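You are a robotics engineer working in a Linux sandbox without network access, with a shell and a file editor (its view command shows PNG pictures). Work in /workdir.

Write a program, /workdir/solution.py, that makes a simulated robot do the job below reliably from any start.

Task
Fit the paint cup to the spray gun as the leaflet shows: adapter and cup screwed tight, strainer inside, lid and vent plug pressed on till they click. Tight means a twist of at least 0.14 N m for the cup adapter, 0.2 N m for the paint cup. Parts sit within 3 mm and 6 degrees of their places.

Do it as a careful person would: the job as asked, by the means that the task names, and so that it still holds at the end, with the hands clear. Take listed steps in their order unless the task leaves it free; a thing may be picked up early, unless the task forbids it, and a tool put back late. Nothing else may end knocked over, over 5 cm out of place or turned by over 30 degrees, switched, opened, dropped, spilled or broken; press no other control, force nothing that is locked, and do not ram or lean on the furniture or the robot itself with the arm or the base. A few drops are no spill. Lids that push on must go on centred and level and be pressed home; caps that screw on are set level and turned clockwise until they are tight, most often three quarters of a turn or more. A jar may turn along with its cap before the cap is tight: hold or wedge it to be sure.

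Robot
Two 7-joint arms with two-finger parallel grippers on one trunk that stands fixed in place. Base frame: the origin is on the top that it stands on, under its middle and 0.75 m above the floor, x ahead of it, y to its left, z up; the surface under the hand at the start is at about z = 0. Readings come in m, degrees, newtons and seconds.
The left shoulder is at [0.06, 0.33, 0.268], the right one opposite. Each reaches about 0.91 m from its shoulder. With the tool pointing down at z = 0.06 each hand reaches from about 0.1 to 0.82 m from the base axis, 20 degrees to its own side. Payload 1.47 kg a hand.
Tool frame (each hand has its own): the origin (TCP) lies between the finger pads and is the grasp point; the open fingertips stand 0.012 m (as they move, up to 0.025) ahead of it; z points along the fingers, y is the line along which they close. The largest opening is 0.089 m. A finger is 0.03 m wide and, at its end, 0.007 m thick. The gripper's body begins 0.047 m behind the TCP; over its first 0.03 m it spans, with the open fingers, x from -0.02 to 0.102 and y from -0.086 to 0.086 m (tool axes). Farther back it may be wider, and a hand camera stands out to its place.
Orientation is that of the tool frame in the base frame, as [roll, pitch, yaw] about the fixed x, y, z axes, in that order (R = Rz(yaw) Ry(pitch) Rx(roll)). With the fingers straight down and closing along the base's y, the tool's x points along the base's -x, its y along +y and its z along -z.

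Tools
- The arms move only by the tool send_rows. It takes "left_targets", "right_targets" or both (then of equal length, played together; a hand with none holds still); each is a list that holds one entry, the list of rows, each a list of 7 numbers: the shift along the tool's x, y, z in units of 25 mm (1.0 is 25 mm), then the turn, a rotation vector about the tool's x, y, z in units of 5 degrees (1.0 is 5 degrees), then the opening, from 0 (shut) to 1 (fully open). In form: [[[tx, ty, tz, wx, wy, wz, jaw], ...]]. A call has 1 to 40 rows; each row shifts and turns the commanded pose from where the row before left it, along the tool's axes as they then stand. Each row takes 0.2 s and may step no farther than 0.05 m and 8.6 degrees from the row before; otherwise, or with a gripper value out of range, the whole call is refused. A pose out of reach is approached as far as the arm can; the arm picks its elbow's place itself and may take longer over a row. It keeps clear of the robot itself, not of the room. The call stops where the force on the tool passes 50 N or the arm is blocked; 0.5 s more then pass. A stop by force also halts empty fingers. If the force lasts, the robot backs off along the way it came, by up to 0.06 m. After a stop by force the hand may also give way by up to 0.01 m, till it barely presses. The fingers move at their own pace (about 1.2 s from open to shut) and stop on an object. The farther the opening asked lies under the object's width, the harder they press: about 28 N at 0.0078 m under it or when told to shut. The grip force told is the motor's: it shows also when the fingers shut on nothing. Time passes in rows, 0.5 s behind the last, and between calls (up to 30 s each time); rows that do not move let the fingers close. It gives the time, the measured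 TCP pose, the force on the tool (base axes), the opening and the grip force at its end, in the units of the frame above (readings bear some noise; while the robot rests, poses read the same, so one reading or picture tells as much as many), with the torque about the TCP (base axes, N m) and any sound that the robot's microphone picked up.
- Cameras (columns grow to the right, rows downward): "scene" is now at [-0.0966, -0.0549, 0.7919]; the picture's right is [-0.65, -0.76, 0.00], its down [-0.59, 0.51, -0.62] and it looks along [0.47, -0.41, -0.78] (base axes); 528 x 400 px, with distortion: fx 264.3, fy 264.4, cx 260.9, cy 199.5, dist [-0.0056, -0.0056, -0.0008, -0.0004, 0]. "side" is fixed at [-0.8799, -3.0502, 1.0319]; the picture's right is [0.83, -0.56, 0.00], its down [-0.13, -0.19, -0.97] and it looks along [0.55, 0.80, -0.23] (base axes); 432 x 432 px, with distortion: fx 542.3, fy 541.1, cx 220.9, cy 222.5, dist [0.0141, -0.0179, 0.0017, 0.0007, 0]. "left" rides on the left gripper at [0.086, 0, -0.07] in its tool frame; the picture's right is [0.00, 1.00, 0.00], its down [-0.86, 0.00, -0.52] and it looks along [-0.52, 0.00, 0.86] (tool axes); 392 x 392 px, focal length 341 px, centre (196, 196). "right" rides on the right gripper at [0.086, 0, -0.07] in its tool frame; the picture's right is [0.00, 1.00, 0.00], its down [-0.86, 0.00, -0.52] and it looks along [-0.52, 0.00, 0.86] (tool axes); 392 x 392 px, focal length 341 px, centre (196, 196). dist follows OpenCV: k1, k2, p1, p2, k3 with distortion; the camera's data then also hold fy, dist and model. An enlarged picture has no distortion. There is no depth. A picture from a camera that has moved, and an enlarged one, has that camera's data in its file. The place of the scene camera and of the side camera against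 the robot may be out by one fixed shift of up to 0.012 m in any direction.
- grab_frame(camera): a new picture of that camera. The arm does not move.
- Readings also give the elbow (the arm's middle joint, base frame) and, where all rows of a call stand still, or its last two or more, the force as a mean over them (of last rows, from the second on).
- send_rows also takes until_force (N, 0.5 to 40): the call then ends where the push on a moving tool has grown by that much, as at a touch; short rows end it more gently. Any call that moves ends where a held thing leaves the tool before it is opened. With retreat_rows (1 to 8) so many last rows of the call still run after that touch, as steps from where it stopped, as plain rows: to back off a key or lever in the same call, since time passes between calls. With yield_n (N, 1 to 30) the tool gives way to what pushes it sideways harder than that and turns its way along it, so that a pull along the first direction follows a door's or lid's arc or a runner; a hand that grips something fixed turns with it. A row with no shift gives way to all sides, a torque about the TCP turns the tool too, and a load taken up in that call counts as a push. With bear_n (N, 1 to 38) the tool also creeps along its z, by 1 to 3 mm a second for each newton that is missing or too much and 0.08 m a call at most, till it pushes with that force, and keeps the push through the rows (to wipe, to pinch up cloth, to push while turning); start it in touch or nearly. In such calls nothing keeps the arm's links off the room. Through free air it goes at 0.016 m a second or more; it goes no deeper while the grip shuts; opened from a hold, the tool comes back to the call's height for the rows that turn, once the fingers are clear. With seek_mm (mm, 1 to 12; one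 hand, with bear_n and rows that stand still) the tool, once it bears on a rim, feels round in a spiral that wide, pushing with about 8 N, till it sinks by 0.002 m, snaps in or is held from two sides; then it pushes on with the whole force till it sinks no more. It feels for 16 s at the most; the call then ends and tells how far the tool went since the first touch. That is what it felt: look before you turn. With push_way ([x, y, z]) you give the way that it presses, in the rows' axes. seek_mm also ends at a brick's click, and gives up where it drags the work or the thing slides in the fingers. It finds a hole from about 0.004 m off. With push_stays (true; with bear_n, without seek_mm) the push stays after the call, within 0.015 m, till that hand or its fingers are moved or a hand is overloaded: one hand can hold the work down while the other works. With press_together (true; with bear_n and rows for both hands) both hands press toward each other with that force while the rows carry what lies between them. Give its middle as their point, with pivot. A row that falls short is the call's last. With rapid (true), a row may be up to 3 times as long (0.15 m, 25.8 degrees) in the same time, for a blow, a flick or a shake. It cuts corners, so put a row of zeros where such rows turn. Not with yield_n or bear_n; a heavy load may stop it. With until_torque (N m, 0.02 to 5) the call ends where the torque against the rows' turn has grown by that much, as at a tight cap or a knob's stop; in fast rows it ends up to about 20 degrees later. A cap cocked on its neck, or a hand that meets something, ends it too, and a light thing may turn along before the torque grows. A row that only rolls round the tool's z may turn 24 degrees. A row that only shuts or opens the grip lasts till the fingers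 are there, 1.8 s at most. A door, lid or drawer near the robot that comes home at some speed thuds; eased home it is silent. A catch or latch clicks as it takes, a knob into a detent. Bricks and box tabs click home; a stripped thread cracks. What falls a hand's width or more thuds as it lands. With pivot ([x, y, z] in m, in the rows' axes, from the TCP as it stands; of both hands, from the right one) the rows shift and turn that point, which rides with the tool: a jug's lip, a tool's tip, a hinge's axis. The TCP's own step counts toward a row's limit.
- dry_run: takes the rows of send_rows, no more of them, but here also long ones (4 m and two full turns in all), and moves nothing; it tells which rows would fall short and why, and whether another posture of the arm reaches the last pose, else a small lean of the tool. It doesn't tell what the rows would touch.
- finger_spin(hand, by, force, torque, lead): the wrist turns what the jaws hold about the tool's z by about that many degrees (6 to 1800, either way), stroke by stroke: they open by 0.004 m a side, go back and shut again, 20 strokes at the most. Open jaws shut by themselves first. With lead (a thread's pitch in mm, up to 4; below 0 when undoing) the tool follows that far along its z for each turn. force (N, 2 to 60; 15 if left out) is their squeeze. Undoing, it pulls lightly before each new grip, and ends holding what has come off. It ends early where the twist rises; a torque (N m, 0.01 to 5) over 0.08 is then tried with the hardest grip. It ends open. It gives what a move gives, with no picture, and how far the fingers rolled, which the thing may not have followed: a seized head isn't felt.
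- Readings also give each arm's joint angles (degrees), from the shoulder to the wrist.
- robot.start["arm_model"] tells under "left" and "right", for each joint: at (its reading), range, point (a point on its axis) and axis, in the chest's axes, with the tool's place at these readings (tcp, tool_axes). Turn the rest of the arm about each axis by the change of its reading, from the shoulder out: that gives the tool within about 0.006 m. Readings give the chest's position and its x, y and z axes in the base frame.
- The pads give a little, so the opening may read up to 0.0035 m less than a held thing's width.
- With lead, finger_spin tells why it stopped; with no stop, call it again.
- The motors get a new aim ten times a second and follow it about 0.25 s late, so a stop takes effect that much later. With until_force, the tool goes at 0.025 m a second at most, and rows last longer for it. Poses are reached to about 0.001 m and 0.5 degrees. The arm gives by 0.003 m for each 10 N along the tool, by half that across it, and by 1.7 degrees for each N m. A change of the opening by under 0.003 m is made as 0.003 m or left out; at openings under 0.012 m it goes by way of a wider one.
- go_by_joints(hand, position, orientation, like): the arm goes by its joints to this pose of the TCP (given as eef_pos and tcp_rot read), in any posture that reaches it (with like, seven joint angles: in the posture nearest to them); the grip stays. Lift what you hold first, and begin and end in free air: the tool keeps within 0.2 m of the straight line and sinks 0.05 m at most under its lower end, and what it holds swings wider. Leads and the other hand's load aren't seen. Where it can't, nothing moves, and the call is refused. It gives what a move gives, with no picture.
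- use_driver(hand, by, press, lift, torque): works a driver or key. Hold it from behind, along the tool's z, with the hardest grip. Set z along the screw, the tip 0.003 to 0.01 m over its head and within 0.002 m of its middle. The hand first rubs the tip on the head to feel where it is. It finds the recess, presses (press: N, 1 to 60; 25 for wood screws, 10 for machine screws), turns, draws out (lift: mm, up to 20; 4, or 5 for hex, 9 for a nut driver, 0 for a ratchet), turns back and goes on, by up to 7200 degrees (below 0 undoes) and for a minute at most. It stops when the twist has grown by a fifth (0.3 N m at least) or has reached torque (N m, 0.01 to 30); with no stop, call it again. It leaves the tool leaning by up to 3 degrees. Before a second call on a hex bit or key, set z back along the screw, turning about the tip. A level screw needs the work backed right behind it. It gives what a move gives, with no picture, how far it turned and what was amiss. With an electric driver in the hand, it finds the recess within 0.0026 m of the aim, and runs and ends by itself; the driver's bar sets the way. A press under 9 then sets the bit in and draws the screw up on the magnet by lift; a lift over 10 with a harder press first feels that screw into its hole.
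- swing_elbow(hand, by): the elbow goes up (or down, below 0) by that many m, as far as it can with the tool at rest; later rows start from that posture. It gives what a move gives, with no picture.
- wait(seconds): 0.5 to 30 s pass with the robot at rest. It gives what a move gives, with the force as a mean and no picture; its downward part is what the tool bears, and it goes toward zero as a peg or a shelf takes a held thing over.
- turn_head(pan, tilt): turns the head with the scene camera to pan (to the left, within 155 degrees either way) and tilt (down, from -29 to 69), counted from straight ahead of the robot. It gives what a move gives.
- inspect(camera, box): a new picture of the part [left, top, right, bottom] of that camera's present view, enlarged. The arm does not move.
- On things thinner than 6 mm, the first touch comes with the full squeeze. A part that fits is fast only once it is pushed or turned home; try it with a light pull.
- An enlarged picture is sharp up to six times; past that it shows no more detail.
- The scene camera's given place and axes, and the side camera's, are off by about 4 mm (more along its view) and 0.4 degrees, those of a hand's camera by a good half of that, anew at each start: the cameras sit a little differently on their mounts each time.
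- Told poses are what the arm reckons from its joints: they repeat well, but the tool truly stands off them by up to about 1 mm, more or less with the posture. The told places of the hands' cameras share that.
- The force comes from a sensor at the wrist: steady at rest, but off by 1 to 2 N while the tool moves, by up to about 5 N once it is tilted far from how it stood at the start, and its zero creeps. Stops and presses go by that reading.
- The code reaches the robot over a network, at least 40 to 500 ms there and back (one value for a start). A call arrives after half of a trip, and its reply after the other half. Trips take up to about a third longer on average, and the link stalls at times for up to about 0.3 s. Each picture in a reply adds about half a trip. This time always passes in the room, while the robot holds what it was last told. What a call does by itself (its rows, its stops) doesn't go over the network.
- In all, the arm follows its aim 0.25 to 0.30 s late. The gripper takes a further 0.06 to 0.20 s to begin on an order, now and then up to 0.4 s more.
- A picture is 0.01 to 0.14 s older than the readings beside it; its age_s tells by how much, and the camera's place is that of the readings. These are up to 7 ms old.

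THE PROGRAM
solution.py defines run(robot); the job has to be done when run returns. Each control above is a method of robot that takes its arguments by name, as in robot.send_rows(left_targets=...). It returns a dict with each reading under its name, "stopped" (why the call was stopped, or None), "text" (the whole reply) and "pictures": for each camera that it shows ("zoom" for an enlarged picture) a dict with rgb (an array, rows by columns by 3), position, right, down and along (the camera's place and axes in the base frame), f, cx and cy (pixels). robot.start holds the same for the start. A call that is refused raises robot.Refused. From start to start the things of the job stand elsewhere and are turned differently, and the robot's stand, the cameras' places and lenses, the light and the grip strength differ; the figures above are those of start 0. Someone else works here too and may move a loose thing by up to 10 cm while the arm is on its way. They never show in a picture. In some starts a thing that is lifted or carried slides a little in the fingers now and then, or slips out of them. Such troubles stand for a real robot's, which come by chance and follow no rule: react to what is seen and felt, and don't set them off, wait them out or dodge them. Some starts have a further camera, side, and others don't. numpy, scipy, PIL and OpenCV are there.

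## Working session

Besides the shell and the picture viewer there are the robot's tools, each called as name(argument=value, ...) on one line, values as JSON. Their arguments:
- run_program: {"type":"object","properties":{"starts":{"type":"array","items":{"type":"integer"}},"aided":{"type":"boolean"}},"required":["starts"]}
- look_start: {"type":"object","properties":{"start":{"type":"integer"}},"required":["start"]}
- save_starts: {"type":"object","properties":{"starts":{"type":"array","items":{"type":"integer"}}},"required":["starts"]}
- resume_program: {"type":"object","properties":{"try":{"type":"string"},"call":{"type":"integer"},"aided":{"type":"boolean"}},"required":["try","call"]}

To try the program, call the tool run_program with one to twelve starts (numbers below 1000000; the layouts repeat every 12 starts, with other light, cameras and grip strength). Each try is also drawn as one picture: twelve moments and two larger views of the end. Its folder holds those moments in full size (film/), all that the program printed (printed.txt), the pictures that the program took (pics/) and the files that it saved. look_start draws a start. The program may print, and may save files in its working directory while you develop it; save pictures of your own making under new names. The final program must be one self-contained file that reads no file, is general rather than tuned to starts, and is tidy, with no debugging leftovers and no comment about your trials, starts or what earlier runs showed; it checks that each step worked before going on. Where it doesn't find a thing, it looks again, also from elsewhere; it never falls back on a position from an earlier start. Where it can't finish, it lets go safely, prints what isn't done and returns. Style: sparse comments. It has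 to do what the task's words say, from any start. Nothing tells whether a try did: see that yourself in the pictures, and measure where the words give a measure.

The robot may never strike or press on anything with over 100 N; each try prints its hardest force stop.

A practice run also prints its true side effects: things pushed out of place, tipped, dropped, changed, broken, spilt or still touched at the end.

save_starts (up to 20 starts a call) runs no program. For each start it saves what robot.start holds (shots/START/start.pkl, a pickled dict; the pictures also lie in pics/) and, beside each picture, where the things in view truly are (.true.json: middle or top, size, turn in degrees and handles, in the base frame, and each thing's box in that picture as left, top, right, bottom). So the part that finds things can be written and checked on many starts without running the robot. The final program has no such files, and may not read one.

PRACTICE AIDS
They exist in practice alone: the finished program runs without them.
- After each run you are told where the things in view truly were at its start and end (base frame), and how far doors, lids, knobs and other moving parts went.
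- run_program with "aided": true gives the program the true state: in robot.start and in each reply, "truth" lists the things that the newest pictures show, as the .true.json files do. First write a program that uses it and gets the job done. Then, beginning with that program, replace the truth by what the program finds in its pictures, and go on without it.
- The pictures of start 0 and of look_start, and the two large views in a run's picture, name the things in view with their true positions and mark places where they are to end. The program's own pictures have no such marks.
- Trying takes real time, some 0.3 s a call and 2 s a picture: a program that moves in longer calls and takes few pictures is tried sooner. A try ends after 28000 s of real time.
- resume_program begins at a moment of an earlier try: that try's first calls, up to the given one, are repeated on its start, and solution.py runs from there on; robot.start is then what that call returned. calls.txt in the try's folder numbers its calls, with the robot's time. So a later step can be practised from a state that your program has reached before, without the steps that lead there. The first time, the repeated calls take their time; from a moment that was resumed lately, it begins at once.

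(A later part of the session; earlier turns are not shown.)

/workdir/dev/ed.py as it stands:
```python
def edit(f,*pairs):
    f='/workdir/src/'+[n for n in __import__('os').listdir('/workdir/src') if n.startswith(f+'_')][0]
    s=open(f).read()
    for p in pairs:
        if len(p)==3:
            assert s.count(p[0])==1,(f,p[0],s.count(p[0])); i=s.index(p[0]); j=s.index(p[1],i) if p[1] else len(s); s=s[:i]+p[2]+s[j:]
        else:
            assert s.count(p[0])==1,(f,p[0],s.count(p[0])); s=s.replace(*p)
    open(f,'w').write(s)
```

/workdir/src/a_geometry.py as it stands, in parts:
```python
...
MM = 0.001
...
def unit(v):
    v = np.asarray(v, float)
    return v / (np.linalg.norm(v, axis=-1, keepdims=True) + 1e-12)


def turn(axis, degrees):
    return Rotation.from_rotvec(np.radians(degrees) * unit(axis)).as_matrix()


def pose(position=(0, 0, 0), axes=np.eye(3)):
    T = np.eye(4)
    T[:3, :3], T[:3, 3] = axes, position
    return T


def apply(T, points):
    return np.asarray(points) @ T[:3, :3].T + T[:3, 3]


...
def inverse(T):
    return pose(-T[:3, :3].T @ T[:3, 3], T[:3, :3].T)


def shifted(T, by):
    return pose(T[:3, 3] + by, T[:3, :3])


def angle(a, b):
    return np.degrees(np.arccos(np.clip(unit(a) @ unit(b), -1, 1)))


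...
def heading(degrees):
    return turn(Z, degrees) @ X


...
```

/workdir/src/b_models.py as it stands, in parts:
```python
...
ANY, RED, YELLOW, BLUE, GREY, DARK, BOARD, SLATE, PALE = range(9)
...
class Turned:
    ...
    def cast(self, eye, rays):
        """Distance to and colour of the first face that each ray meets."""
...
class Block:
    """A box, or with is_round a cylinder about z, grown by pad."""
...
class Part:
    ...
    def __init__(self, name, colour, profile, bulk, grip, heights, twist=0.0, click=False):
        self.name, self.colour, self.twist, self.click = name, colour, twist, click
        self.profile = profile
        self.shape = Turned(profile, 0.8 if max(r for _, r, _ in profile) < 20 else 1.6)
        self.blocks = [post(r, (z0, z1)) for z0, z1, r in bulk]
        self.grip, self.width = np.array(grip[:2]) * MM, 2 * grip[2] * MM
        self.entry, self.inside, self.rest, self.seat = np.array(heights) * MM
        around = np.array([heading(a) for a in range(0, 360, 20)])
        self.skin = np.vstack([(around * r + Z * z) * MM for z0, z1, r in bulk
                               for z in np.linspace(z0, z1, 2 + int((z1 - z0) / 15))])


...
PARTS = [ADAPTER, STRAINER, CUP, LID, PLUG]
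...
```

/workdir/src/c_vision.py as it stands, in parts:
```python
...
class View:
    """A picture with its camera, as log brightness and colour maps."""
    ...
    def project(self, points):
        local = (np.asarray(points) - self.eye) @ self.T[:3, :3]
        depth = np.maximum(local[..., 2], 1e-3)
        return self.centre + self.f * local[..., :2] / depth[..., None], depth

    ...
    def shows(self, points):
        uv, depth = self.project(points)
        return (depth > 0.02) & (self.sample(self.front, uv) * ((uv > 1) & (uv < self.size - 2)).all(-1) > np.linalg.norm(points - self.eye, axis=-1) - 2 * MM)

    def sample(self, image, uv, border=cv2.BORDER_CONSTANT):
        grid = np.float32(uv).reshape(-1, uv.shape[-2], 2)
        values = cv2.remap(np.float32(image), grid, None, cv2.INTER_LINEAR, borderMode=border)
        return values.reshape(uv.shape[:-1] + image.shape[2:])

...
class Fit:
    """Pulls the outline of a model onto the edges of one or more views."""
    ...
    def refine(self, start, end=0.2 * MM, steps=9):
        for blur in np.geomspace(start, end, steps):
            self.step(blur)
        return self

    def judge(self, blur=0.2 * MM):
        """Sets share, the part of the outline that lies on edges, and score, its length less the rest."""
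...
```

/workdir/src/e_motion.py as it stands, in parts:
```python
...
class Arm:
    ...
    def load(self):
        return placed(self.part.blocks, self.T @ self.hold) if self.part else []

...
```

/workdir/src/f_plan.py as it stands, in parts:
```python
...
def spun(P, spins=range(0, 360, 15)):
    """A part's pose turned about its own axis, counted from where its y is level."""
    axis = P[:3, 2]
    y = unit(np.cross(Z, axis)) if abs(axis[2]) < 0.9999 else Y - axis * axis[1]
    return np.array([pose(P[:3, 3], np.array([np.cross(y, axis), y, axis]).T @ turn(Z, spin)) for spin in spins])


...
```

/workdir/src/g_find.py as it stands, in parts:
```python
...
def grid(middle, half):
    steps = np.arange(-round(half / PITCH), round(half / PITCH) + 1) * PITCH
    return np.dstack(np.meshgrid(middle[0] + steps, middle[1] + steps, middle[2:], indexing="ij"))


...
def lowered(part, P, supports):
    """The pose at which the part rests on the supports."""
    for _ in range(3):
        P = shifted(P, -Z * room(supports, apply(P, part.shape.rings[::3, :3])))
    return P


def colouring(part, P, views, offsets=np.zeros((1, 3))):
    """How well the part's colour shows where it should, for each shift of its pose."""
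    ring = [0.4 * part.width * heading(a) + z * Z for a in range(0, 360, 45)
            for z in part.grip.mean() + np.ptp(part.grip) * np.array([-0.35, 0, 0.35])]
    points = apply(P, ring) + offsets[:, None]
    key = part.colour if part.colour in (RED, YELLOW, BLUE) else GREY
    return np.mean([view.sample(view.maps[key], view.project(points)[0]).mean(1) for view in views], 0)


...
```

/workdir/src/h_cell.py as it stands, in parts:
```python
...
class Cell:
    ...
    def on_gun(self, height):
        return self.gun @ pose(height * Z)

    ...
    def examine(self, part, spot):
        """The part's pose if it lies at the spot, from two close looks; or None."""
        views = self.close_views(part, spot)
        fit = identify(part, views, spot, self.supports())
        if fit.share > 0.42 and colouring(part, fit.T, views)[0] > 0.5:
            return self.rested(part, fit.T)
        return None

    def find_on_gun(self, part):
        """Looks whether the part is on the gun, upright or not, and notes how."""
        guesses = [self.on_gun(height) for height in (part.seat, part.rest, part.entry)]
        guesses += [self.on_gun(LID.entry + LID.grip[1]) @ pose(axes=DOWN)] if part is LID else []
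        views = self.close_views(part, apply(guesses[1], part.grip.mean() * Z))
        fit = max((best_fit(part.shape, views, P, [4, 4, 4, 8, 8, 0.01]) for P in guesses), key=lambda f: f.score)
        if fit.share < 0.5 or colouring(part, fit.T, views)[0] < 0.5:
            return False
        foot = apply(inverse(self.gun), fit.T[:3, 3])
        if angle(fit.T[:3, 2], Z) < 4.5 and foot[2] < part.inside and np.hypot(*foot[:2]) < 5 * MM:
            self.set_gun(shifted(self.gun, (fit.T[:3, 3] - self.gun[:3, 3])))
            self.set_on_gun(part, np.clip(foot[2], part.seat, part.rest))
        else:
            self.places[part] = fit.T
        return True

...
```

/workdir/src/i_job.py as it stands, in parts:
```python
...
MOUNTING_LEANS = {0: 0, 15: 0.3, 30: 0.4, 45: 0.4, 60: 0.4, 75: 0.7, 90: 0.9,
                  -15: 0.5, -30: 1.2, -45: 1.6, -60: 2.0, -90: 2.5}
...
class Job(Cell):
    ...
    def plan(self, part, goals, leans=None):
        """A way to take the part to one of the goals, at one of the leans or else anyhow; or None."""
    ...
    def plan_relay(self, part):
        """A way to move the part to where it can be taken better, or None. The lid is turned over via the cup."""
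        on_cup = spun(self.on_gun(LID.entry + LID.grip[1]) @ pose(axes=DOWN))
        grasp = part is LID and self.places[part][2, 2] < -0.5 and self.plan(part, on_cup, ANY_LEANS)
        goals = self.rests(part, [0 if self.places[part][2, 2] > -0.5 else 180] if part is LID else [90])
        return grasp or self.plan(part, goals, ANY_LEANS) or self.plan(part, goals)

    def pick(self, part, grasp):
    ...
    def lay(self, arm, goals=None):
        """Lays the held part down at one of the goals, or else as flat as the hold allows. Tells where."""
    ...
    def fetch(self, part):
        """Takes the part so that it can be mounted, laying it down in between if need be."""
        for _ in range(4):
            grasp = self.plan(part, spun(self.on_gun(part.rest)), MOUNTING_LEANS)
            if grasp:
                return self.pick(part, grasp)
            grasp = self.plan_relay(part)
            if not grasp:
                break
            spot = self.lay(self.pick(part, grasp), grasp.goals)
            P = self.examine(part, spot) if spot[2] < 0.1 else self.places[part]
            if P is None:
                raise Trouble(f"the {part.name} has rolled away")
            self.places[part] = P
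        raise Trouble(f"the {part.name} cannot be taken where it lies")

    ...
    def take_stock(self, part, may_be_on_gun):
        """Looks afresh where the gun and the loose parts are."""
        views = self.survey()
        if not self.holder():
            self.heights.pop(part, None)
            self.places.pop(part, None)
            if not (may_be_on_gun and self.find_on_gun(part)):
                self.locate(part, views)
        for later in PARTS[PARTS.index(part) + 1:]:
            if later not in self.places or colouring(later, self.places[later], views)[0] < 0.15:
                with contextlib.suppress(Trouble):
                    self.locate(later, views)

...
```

```bash
cd /workdir && python - <<'E'
exec(open('dev/ed.py').read())
edit('i',("        for _ in range(4):\n            grasp = self.plan(","            spot = self.lay(",'''        for count in range(4):
            direct = self.plan(part, spun(self.on_gun(part.rest)), MOUNTING_LEANS)
            grasp = None if direct and (direct.cost < 6.5 or count) else self.plan_relay(part)
            if direct and (not grasp or direct.cost < grasp.cost + 2.5):
                return self.pick(part, direct)
            if not grasp:
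                break
'''))
E
grep -E "id_cup|colour|TROUBLE|done|gun |board " runs/020_start5/log.txt | sed -n 1,200p | grep -A1 -E "id_cup|TROUBLE" | grep -v "^--" | sed 's/  */ /g' | cut -c1-170 | head -40; echo; sed -n '/done insert/,/saved/p' runs/020_start8/log.txt | head -14 | sed 's/  */ /g'| cut -c1-170
```

```text
[64 95s] fit 3 id_cup share 0.34 [0.19 0.47] [302.84 123.68 27.21] z[ 0.89 -0.44 0.09] moved [-1.86 -1.32 -0.43] [10.7 22.39 3.76]
[64 95s] colour [1.] spot [355.94 99.95 34. ] centre [340.29 105.15 30.94] tilt 84.9 1.4s
[75 112s] fit 4 id_cup share 0.38 [0.35 0.41] [ 357.83 -574.99 26.32] z[-1. -0.04 0.04] moved [-2.53 0.69 0.12] [0. 2.53 2.55]
[75 112s] colour [1.] spot [ 305.94 -580.05 34. ] centre [ 315.96 -576.86 28.18] tilt 87.5 1.1s
[89 135s] fit 5 id_cup share 0.06 [0.1 0.01] [ 507.56 -263.51 84.34] z[ 0.02 -0.05 -1. ] moved [ 2.28 -0.64 0.51] [-2.96 -0.9 0.01]
[89 135s] colour [0.33] spot [ 495.94 -250.05 34. ] centre [ 508.22 -265.68 42.46] tilt 176.9 1.1s
[111 164s] fit 6 id_cup share 0.26 [0.2 0.31] [312.18 156.45 37.2 ] z[ 0.88 -0.44 -0.17] moved [-3.69 -1.9 1.98] [4.92 8.52 3.57]
[111 164s] colour [1.] spot [375.94 134.95 34. ] centre [349.21 138.08 30.04] tilt 99.8 1.0s
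[138 196s] face TROUBLE no place to look from
[138 196s] face TROUBLE no place to look from
[163 226s] fit 7 id_cup share 0.40 [0.45 0.33] [ 242.75 -398.95 32.47] z[ 0.99 -0.07 0.09] moved [3.64 0.15 0.33] [ 0. -5.39 -4.2 ]
[163 226s] colour [0.01] spot [ 295.81 -402.17 58.03] centre [ 284.41 -402.02 36.41] tilt 84.6 1.1s
[163 226s] locate TROUBLE the paint cup is not to be found
[170 236s] colour [1.] spot [ 163.44 -427.55 14. ] centre [ 163.12 -426.48 12.64] tilt 9.6 0.9s
[356 579s] fit 27 id_cup share 0.39 [0.42 0.36] [ 357.32 -575.36 26.47] z[-1. -0.04 0.04] moved [-0.6 3.1 0.24] [0. 2.49 2.12]
[356 579s] colour [1.] spot [ 303.48 -580.01 34. ] centre [ 315.44 -576.91 28.29] tilt 87.5 1.0s
[367 591s] fit 28 id_cup share 0.38 [0.54 0.12] [317.41 152.49 24.72] z[ 0.89 -0.44 0.1 ] moved [-0.61 -3.51 0.78] [-2.79 -4.84 3.7 ]
[367 591s] colour [1.] spot [373.48 137.49 34. ] centre [354.84 134. 28.83] tilt 84.4 1.0s
[374 599s] fit 29 id_cup share 0.33 [0.12 0.47] [297.14 112.1 26.85] z[ 0.89 -0.44 0.1 ] moved [-2.64 -2.91 -0.32] [10.42 21.87 3.59]
[374 599s] colour [0.99] spot [348.48 84.99 34. ] centre [334.55 93.59 31.05] tilt 84.3 1.1s
[407 632s] fit 30 id_cup share 0.27 [0.38 0.16] [458.88 240.05 84.96] z[ 0.03 0.05 -1. ] moved [1.47 2.15 1.12] [ 2.85 -1.47 -0. ]
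[407 632s] colour [0.93] spot [455.98 234.99 34. ] centre [459.96 242.13 43.07] tilt 176.8 0.9s
[427 653s] fit 31 id_cup share 0.07 [0.06 0.08] [ 428.17 -689.38 83.76] z[-0.03 0. -1. ] moved [ 1. 0.78 -0.13] [0.2 1.61 0. ]
[427 653s] colour [0.73] spot [ 420.98 -675.01 34. ] centre [ 426.99 -689.23 41.82] tilt 178.4 1.0s
[436 663s] fit 32 id_cup share 0.33 [0.43 0.2 ] [ 302.92 -344.65 34.64] z[-0.07 -0.99 0.14] moved [3.68 2.92 1.13] [21.84 -2.15 -3.69]
[436 663s] colour [0.01] spot [ 296.16 -402.02 58.05] centre [ 299.84 -386.07 40.55] tilt 81.9 0.9s
[447 674s] face TROUBLE no place to look from
[447 674s] locate TROUBLE the paint cup is not to be found
[447 674s] take_stock TROUBLE the paint cup is not to be found
[451 677s] board [ 247.76 -274.71 8.06] z[ 0. -0. 1.] 0.2s
[468 695s] fit 33 id_cup share 0.26 [0.33 0.18] [408.33 104.33 30.45] z[-0.9 0.44 -0.03] moved [-9.84 -5.13 1.02] [-0.94 -1.63 3.67]
[468 695s] colour [1.] spot [377.56 150.57 34. ] centre [370.75 122.92 29.07] tilt 91.9 1.1s
[476 704s] fit 34 id_cup share 0.31 [0.47 0.08] [300.13 118.17 23.54] z[ 0.89 -0.44 0.1 ] moved [-1.98 -5.88 -0.13] [-2.98 -5.16 3.72]
[476 704s] colour [1.] spot [352.56 98.07 34. ] centre [337.55 99.72 27.93] tilt 84.0 1.2s
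[488 716s] fit 35 id_cup share 0.01 [0. 0.01] [ 479.94 -585.68 83.79] z[ 0. 0.06 -1. ] moved [-0.07 -1.19 -0.03] [ 3.5 -0.07 0. ]
[488 716s] colour [0.27] spot [ 480.06 -581.93 34. ] centre [ 479.99 -583.11 41.92] tilt 176.5 1.0s
[510 742s] fit 36 id_cup share 0.36 [0.29 0.44] [ 238.69 -575.8 18.34] z[ 0.97 -0.04 0.25] moved [-7.73 2.13 -2.62] [ 1.04 15.6 -1.8 ]
[510 742s] colour [1.] spot [ 302.56 -579.43 34. ] centre [ 279.3 -577.3 28.76] tilt 75.6 1.0s
[534 767s] fit 37 id_cup share 0.30 [0.4 0.2] [460.26 245.54 85.64] z[ 0. -0.03 -1. ] moved [0.38 1.21 1.76] [-1.71 -0.24 0. ]
[534 767s] colour [0.91] spot [460.06 243.07 34. ] centre [460.44 244.29 43.71] tilt 178.3 1.0s

[156 227s] == done insert
[165 237s] fit 30 check_on_gun share 0.06 [0.06] [201.33 4.54 172.99] z[0. 0.01 1. ] moved [ 0.51 1.34 -0.01] [-0.77 0.1 0. ]
[165 237s] centre [201.36 4.76 189.29] tilt 0.8 truth [288. 9. 15.] 117
[165 237s] check_on_gun TROUBLE the cup adapter does not sit right
[165 237s] fasten TROUBLE the cup adapter does not sit right
[169 241s] board [168.92 -20.75 7.94] z[-0. 0. 1.] 0.3s
[177 251s] board [168.76 -20.49 7.91] z[-0. 0. 1.] 0.4s
[177 253s] gun (array([200.85, 3.5 , 175.98]), array([-0.04, -1. , 0. ])) 1.1s
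[184 262s] fit 31 <genexpr> share 0.05 [0.06 0.04] [200.69 5.78 168.33] z[ 0.01 -0.06 1. ] moved [ 0.01 1.3 -0.1 ] [3.43 0.6 0. ]
[184 262s] centre [200.86 4.8 184.6 ] tilt 3.5 truth [288. 9. 15.] 117
[184 262s] fit 32 <genexpr> share 0.05 [0.07 0.03] [200.45 7.02 173.23] z[-0.02 -0.09 1. ] moved [-0.77 1.98 0.15] [ 5.43 -1.31 -0. ]
[184 262s] centre [200.08 5.48 189.45] tilt 5.6 truth [288. 9. 15.] 117
[184 262s] fit 33 <genexpr> share 0.05 [0.07 0.03] [199.96 3.59 175.04] z[0.03 0. 1. ] moved [-0.47 0.1 -0.97] [-0.02 1.48 -0. ]
[184 262s] centre [200.38 3.6 191.33] tilt 1.5 truth [288. 9. 15.] 117
```

```bash
cd /workdir && cat dev/sheet.py; python - <<'E'
import cv2,glob,numpy as np
ims=[cv2.imread(glob.glob(f'/workdir/runs/020_start5/fits/{n:02d}_*')[0]) for n in (4,36)]
a=np.hstack(ims); b=np.hstack([cv2.imread(f) for f in sorted(glob.glob('/workdir/runs/020_start8/fits/*'))[25:29]])
print(a.shape,b.shape); cv2.imwrite('/workdir/dev/a.png',np.vstack([a,b[:,:a.shape[1]]]))
E
grep -B22 "done insert" runs/020_start8/log.txt | head -22 | grep -v centre | sed 's/  */ /g'| cut -c1-150 | tail -16
```

```text
import cv2,glob,sys,numpy as np
d=sys.argv[1]; d=sorted(glob.glob(f'/workdir/runs/{d}*'))[-1] if '/' not in d else d
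ims=[]
for n in sys.argv[2:]:
    f=(glob.glob(f'{d}/fits/{int(n):02d}_*') if n.isdigit() else glob.glob(f'{d}/{n}'))[0]; im=cv2.imread(f)
    if n.isdigit(): parts=np.hsplit(im,im.shape[1]//392)
    else: parts=[cv2.resize(im,(392,392),interpolation=cv2.INTER_AREA)]
    for p in parts:
        p=p.copy(); cv2.putText(p,n[-14:],(4,16),0,.55,(0,0,255),1); ims.append(p)
c=min(4,len(ims)); ims+=[ims[0]*0]*(-len(ims)%c)
cv2.imwrite('/workdir/dev/a.png',np.vstack([np.hstack(ims[i:i+c]) for i in range(0,len(ims),c)]))
(392, 1568, 3) (392, 1568, 3)
[128 188s] fit 20 sight_load share 0.52 [0.52] [201.09 3.96 196.36] z[-0. -0. 1.] moved [ 0.48 -0.15 -0.43] [-0.02 0.1 0.23]
[133 194s] fit 21 sight_load share 0.51 [0.51] [200.64 3.82 182.4 ] z[-0. 0. 1.] moved [ 0.18 0.03 -0.16] [-0.02 0.04 0.21]
[134 196s] fit 22 slid share 0.59 [0.59] [198.01 6.24 188. ] z[-0.06 0.06 1. ] moved [ 6.16 0.16 -4.58] [-0. 4.92 0.02]
[134 196s] 0.6s
[135 198s] fit 23 sight_load share 0.52 [0.52] [197.05 7.18 188.93] z[-0.06 0.06 1. ] moved [ 1.05 0. -1.17] [ 0. -0.25 -0.08]
[140 203s] fit 24 sight_load share 0.55 [0.55] [200.17 3.25 182.27] z[0.01 0. 1. ] moved [ 0.17 0.04 -0.35] [ 0. -0.18 -0.08]
[141 205s] fit 25 slid share 0.61 [0.61] [203.86 -0.28 174.82] z[ 0.06 -0.05 1. ] moved [-7.39 -0.08 5.89] [-0.01 -4.42 0.09]
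[141 205s] 0.6s
[142 206s] fit 26 sight_load share 0.52 [0.52] [203.7 0.11 175.21] z[ 0.06 -0.05 1. ] moved [ 0.39 -0.08 -0.37] [-0.02 -0.05 0.27]
[147 213s] fit 27 sight_load share 0.52 [0.52] [200.24 3.16 182.23] z[ 0. -0.01 1. ] moved [ 0.08 -0.12 -0.04] [-0.02 0.08 0.19]
[148 215s] fit 28 slid share 0.57 [0.57] [200.65 2.73 181.5 ] z[ 0.01 -0.01 1. ] moved [-0.7 -0.14 0.6 ] [-0.01 -0.33 0.08]
[148 215s] 0.7s
[149 217s] fit 29 sight_load share 0.52 [0.52] [200.37 3.17 182.11] z[ 0. -0.01 1. ] moved [ 0.66 -0.05 -0.54] [-0.02 0.29 0.21]
[153 223s] touch {} load [-0.28 0.11 -5.1 ] F [ 1. -0.1 0.6] M [-0.22 -0.19 -0.09]
[154 225s] send_rows heard thud
```

View /workdir/dev/a.png

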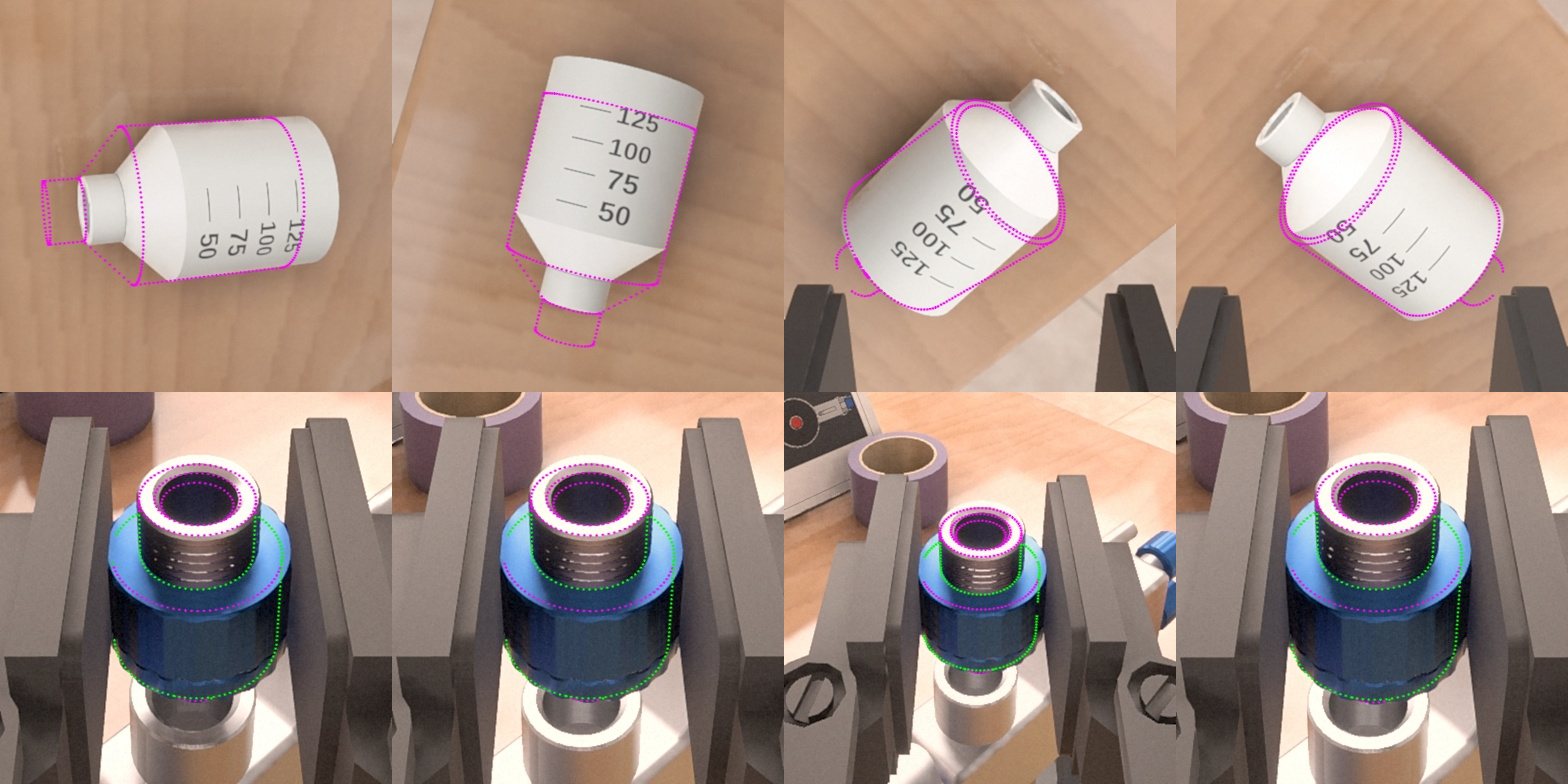

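```bash
cd /workdir && python - <<'E'
exec(open('dev/ed.py').read())
edit('g',("def colouring(",None,'''def colouring(part, P, views):
    """How well the part's colour shows where it should."""
    ring = [0.4 * part.width * heading(a) + z * Z for a in range(0, 360, 45)
            for z in part.grip.mean() + np.ptp(part.grip) * np.array([-0.35, 0, 0.35])]
    return np.mean([view.sample(view.maps[part.paint], view.project(apply(P, ring))[0]) for view in views])


def filling(part, P, view, offsets):
    """How well the part's colour fills its outline and no more, for each shift of its pose."""
    steps = np.linspace(-0.6, 0.6, 25) * np.hypot(part.shape.height, part.width)
    points = apply(P, part.grip.mean() * Z) + np.array(list(itertools.product(steps, steps))) @ view.T[:3, :2].T
    colours = part.shape.cast(apply(inverse(P), view.eye), unit(points - view.eye) @ P[:3, :3])[1]
    inside = colours >= 0 if part.paint == GREY else colours == part.paint
    points = points + offsets[:, None]
    values = (view.sample(view.maps[part.paint], view.project(points)[0]) - 0.5) * view.shows(points)
    return values @ inside / (inside.sum() + 1)


def identify(part, views, spot, supports):
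    """The best fit of the part near a spot, however it lies."""
    fits, offsets = [], grid(np.zeros(3), 0.015 + part.width / 6).reshape(-1, 3)
    for tilt, yaw in [(0, 0), (180, 0)] + list(itertools.product((60, 90), range(0, 360, 30))):
        axes = turn(Z, yaw) @ turn(Y, tilt)
        P = lowered(part, pose(spot + 0.05 * Z - axes[:, 2] * part.grip.mean(), axes), supports)
        liking = sum(filling(part, P, view, offsets) for view in views) - 2 * np.linalg.norm(offsets, axis=1)
        fit = Fit(part.shape, views, shifted(P, offsets[liking.argmax()]), [4 * MM] * 2 + [2 * MM] + [10] * 3)
        fits.append(fit.refine(MM + part.width / 12, 0.6 * MM, 5).judge(0.5 * MM))
    fits.sort(key=lambda fit: -fit.score)
    return max((fit.refine(MM).judge() for fit in fits[:4]), key=lambda fit: fit.score)


'''),('''    """How well the part's colour fills its outline and no more, for each shift of its pose."""''','''    """How well the part's colour fills its outline, for each shift of its pose."""'''))
edit('b',("        self.profile = profile\n","        self.profile, self.paint = profile, colour if colour in (RED, YELLOW, BLUE) else GREY\n"))
E
sed -i 's/views)\[0\] > 0.5/views) > 0.5/; s/views)\[0\] < 0.5/views) < 0.5/; s/views)\[0\] < 0.15/views) < 0.15/' src/h_cell.py src/i_job.py; grep -n "colouring(" src/*.py | cut -c1-140
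cat > dev/t29.py <<'E'
exec(open('/workdir/dev/lib.py').read())
import re
N={p.name:p for p in PARTS}
def mkview(v):
    w=View(v[0],v[1],v[2]); w.front=cv2.resize(v[3].astype('f4'),(392,392),interpolation=cv2.INTER_NEAREST); return w
if __name__=='__main__':
  for f in sorted(glob.glob(f'runs/{sys.argv[1]}/data/id*.pkl')):
    name,vs,spot,sup=pickle.load(open(f,'rb'))
    if name[-4:].strip() not in sys.argv[2]: continue
    n=int(f.split('id')[-1][:-4]); old=re.search(rf'fit {n} id_\w+ share ([\d.]+).*\n.*centre \[(.*?)\] tilt ([\d.]+)',open(os.path.dirname(f)+'/../log.txt').read())
    views=[mkview(v) for v in vs]; t=time.time(); fit=identify(N[name],views,spot,[Block(T,h) for T,h in sup]); c=apply(fit.T,N[name].shape.middle)*1000
    dev=np.linalg.norm(c-np.array(old.group(2).split(),float))
    if abs(fit.share-float(old.group(1)))>.04 or dev>1.5 or fit.share<.55: print(f.split('/')[1][4:],n,name[-4:],old.group(1),'->',round(fit.share,2),c.round(),'tilt',old.group(3),round(angle(fit.T[:3,2],Z)),'col',round(colouring(N[name],fit.T,views),2),f'{time.time()-t:.1f}s')
E
head -5 dev/lib.py; sed -i '1i import os' dev/lib.py; (python dev/t29.py '020*' cup >/tmp/o1 & python dev/t29.py '020*' 'pter iner lid plug' > /tmp/o2; wait); cat /tmp/o1 /tmp/o2
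```

```text
src/g_find.py:77:def colouring(part, P, views):
src/h_cell.py:183:        if fit.share > 0.42 and colouring(part, fit.T, views) > 0.5:
src/h_cell.py:193:        if fit.share < 0.5 or colouring(part, fit.T, views) < 0.5:
src/i_job.py:334:            if later not in self.places or colouring(later, self.places[later], views) < 0.15:
import glob,pickle,sys,json,time
for _f in sorted(glob.glob('/workdir/src/[a-z]_*.py')): exec(compile(open(_f).read(),_f,'exec'))
np.set_printoptions(precision=2,suppress=True,linewidth=200)
def rpy(r): return Rotation.from_euler('xyz', r, degrees=True).as_matrix()
def draw(fit,i,gamma=0.75,scale=1):
start5 3  cup 0.34 -> 0.34 [340. 105.  31.] tilt 84.9 85 col 1.0 2.8s
start5 4  cup 0.38 -> 0.81 [ 304. -578.   30.] tilt 87.5 91 col 1.0 3.0s
start5 5  cup 0.06 -> 0.17 [ 519. -290.   29.] tilt 176.9 90 col 0.41 3.0s
start5 6  cup 0.26 -> 0.39 [366. 125.  32.] tilt 99.8 79 col 1.0 3.1s
start5 7  cup 0.40 -> 0.32 [ 287. -375.   36.] tilt 84.6 85 col 0.1 2.9s
start5 27  cup 0.39 -> 0.8 [ 304. -577.   30.] tilt 87.5 91 col 1.0 3.0s
start5 28  cup 0.38 -> 0.31 [353. 130.  37.] tilt 84.4 73 col 1.0 3.0s
start5 29  cup 0.33 -> 0.32 [339. 102.  28.] tilt 84.3 84 col 1.0 2.8s
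start5 30  cup 0.27 -> 0.35 [464. 253.  42.] tilt 176.8 162 col 0.92 3.2s
start5 31  cup 0.07 -> 0.15 [ 417. -704.   28.] tilt 178.4 82 col 0.71 3.0s
start5 32  cup 0.33 -> 0.12 [ 338. -377.   36.] tilt 81.9 92 col 0.1 2.9s
start5 33  cup 0.26 -> 0.43 [351. 113.  28.] tilt 91.9 91 col 1.0 3.0s
start5 34  cup 0.31 -> 0.31 [338. 100.  28.] tilt 84.0 84 col 1.0 2.8s
start5 35  cup 0.01 -> 0.19 [ 510. -586.   32.] tilt 176.5 59 col 0.41 2.8s
start5 36  cup 0.36 -> 0.79 [ 304. -577.   30.] tilt 75.6 90 col 1.0 3.0s
start5 37  cup 0.30 -> 0.3 [458. 258.  25.] tilt 178.3 91 col 0.99 2.9s
start5 38  cup 0.22 -> 0.19 [ 311. -392.   36.] tilt 80.4 61 col 0.11 2.9s
```

```bash
cd /workdir && wc -l src/* && ls dev runs | head -120
```

```text
   97 src/a_geometry.py
  311 src/b_models.py
  181 src/c_vision.py
  139 src/d_arm.py
  155 src/e_motion.py
  259 src/f_plan.py
  107 src/g_find.py
  246 src/h_cell.py
  380 src/i_job.py
 1875 total
dev:
a.png
b.png
base.py
build.py
camoff.py
ed.py
fing.py
geo.py
geo2.py
geo3.py
hooks.py
kin.py
lay.py
lib.py
m0.png
m1.png
mock.py
sheet.py
show.py
t1.py
t10.py
t11.py
t12.py
t13.py
t14.py
t15.py
t16.py
t17.py
t18.py
t19.py
t2.py
t20.py
t21.py
t22.py
t23.py
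t24.py
t25.py
t26.py
t27.py
t28.py
t29.py
t3.py
t4.py
t5.py
t6.py
t7.py
t8.py
t9.py
x1.py
x2.py
x3.py
x4.py
x5.py
x6.py
x7.py

runs:
002_start0
003_start0
004_start0
004_start1
004_start10
004_start11
004_start2
004_start3
004_start4
004_start5
004_start6
004_start7
004_start8
004_start9
005_start0
006_start0
006_start17
006_start23
006_start4
006_start6
006_start9
007_start0
008_start0
008_start10
009_start10
010_start10
011_start6
012_start6
013_start6
014_start6
015_start6
016_start6
017_start6
018_start0
018_start6
019_start0
019_start1
019_start10
019_start4
020_start0
020_start1
020_start10
020_start11
020_start2
020_start3
020_start4
020_start5
020_start7
020_start8
020_start9
021_start0
```

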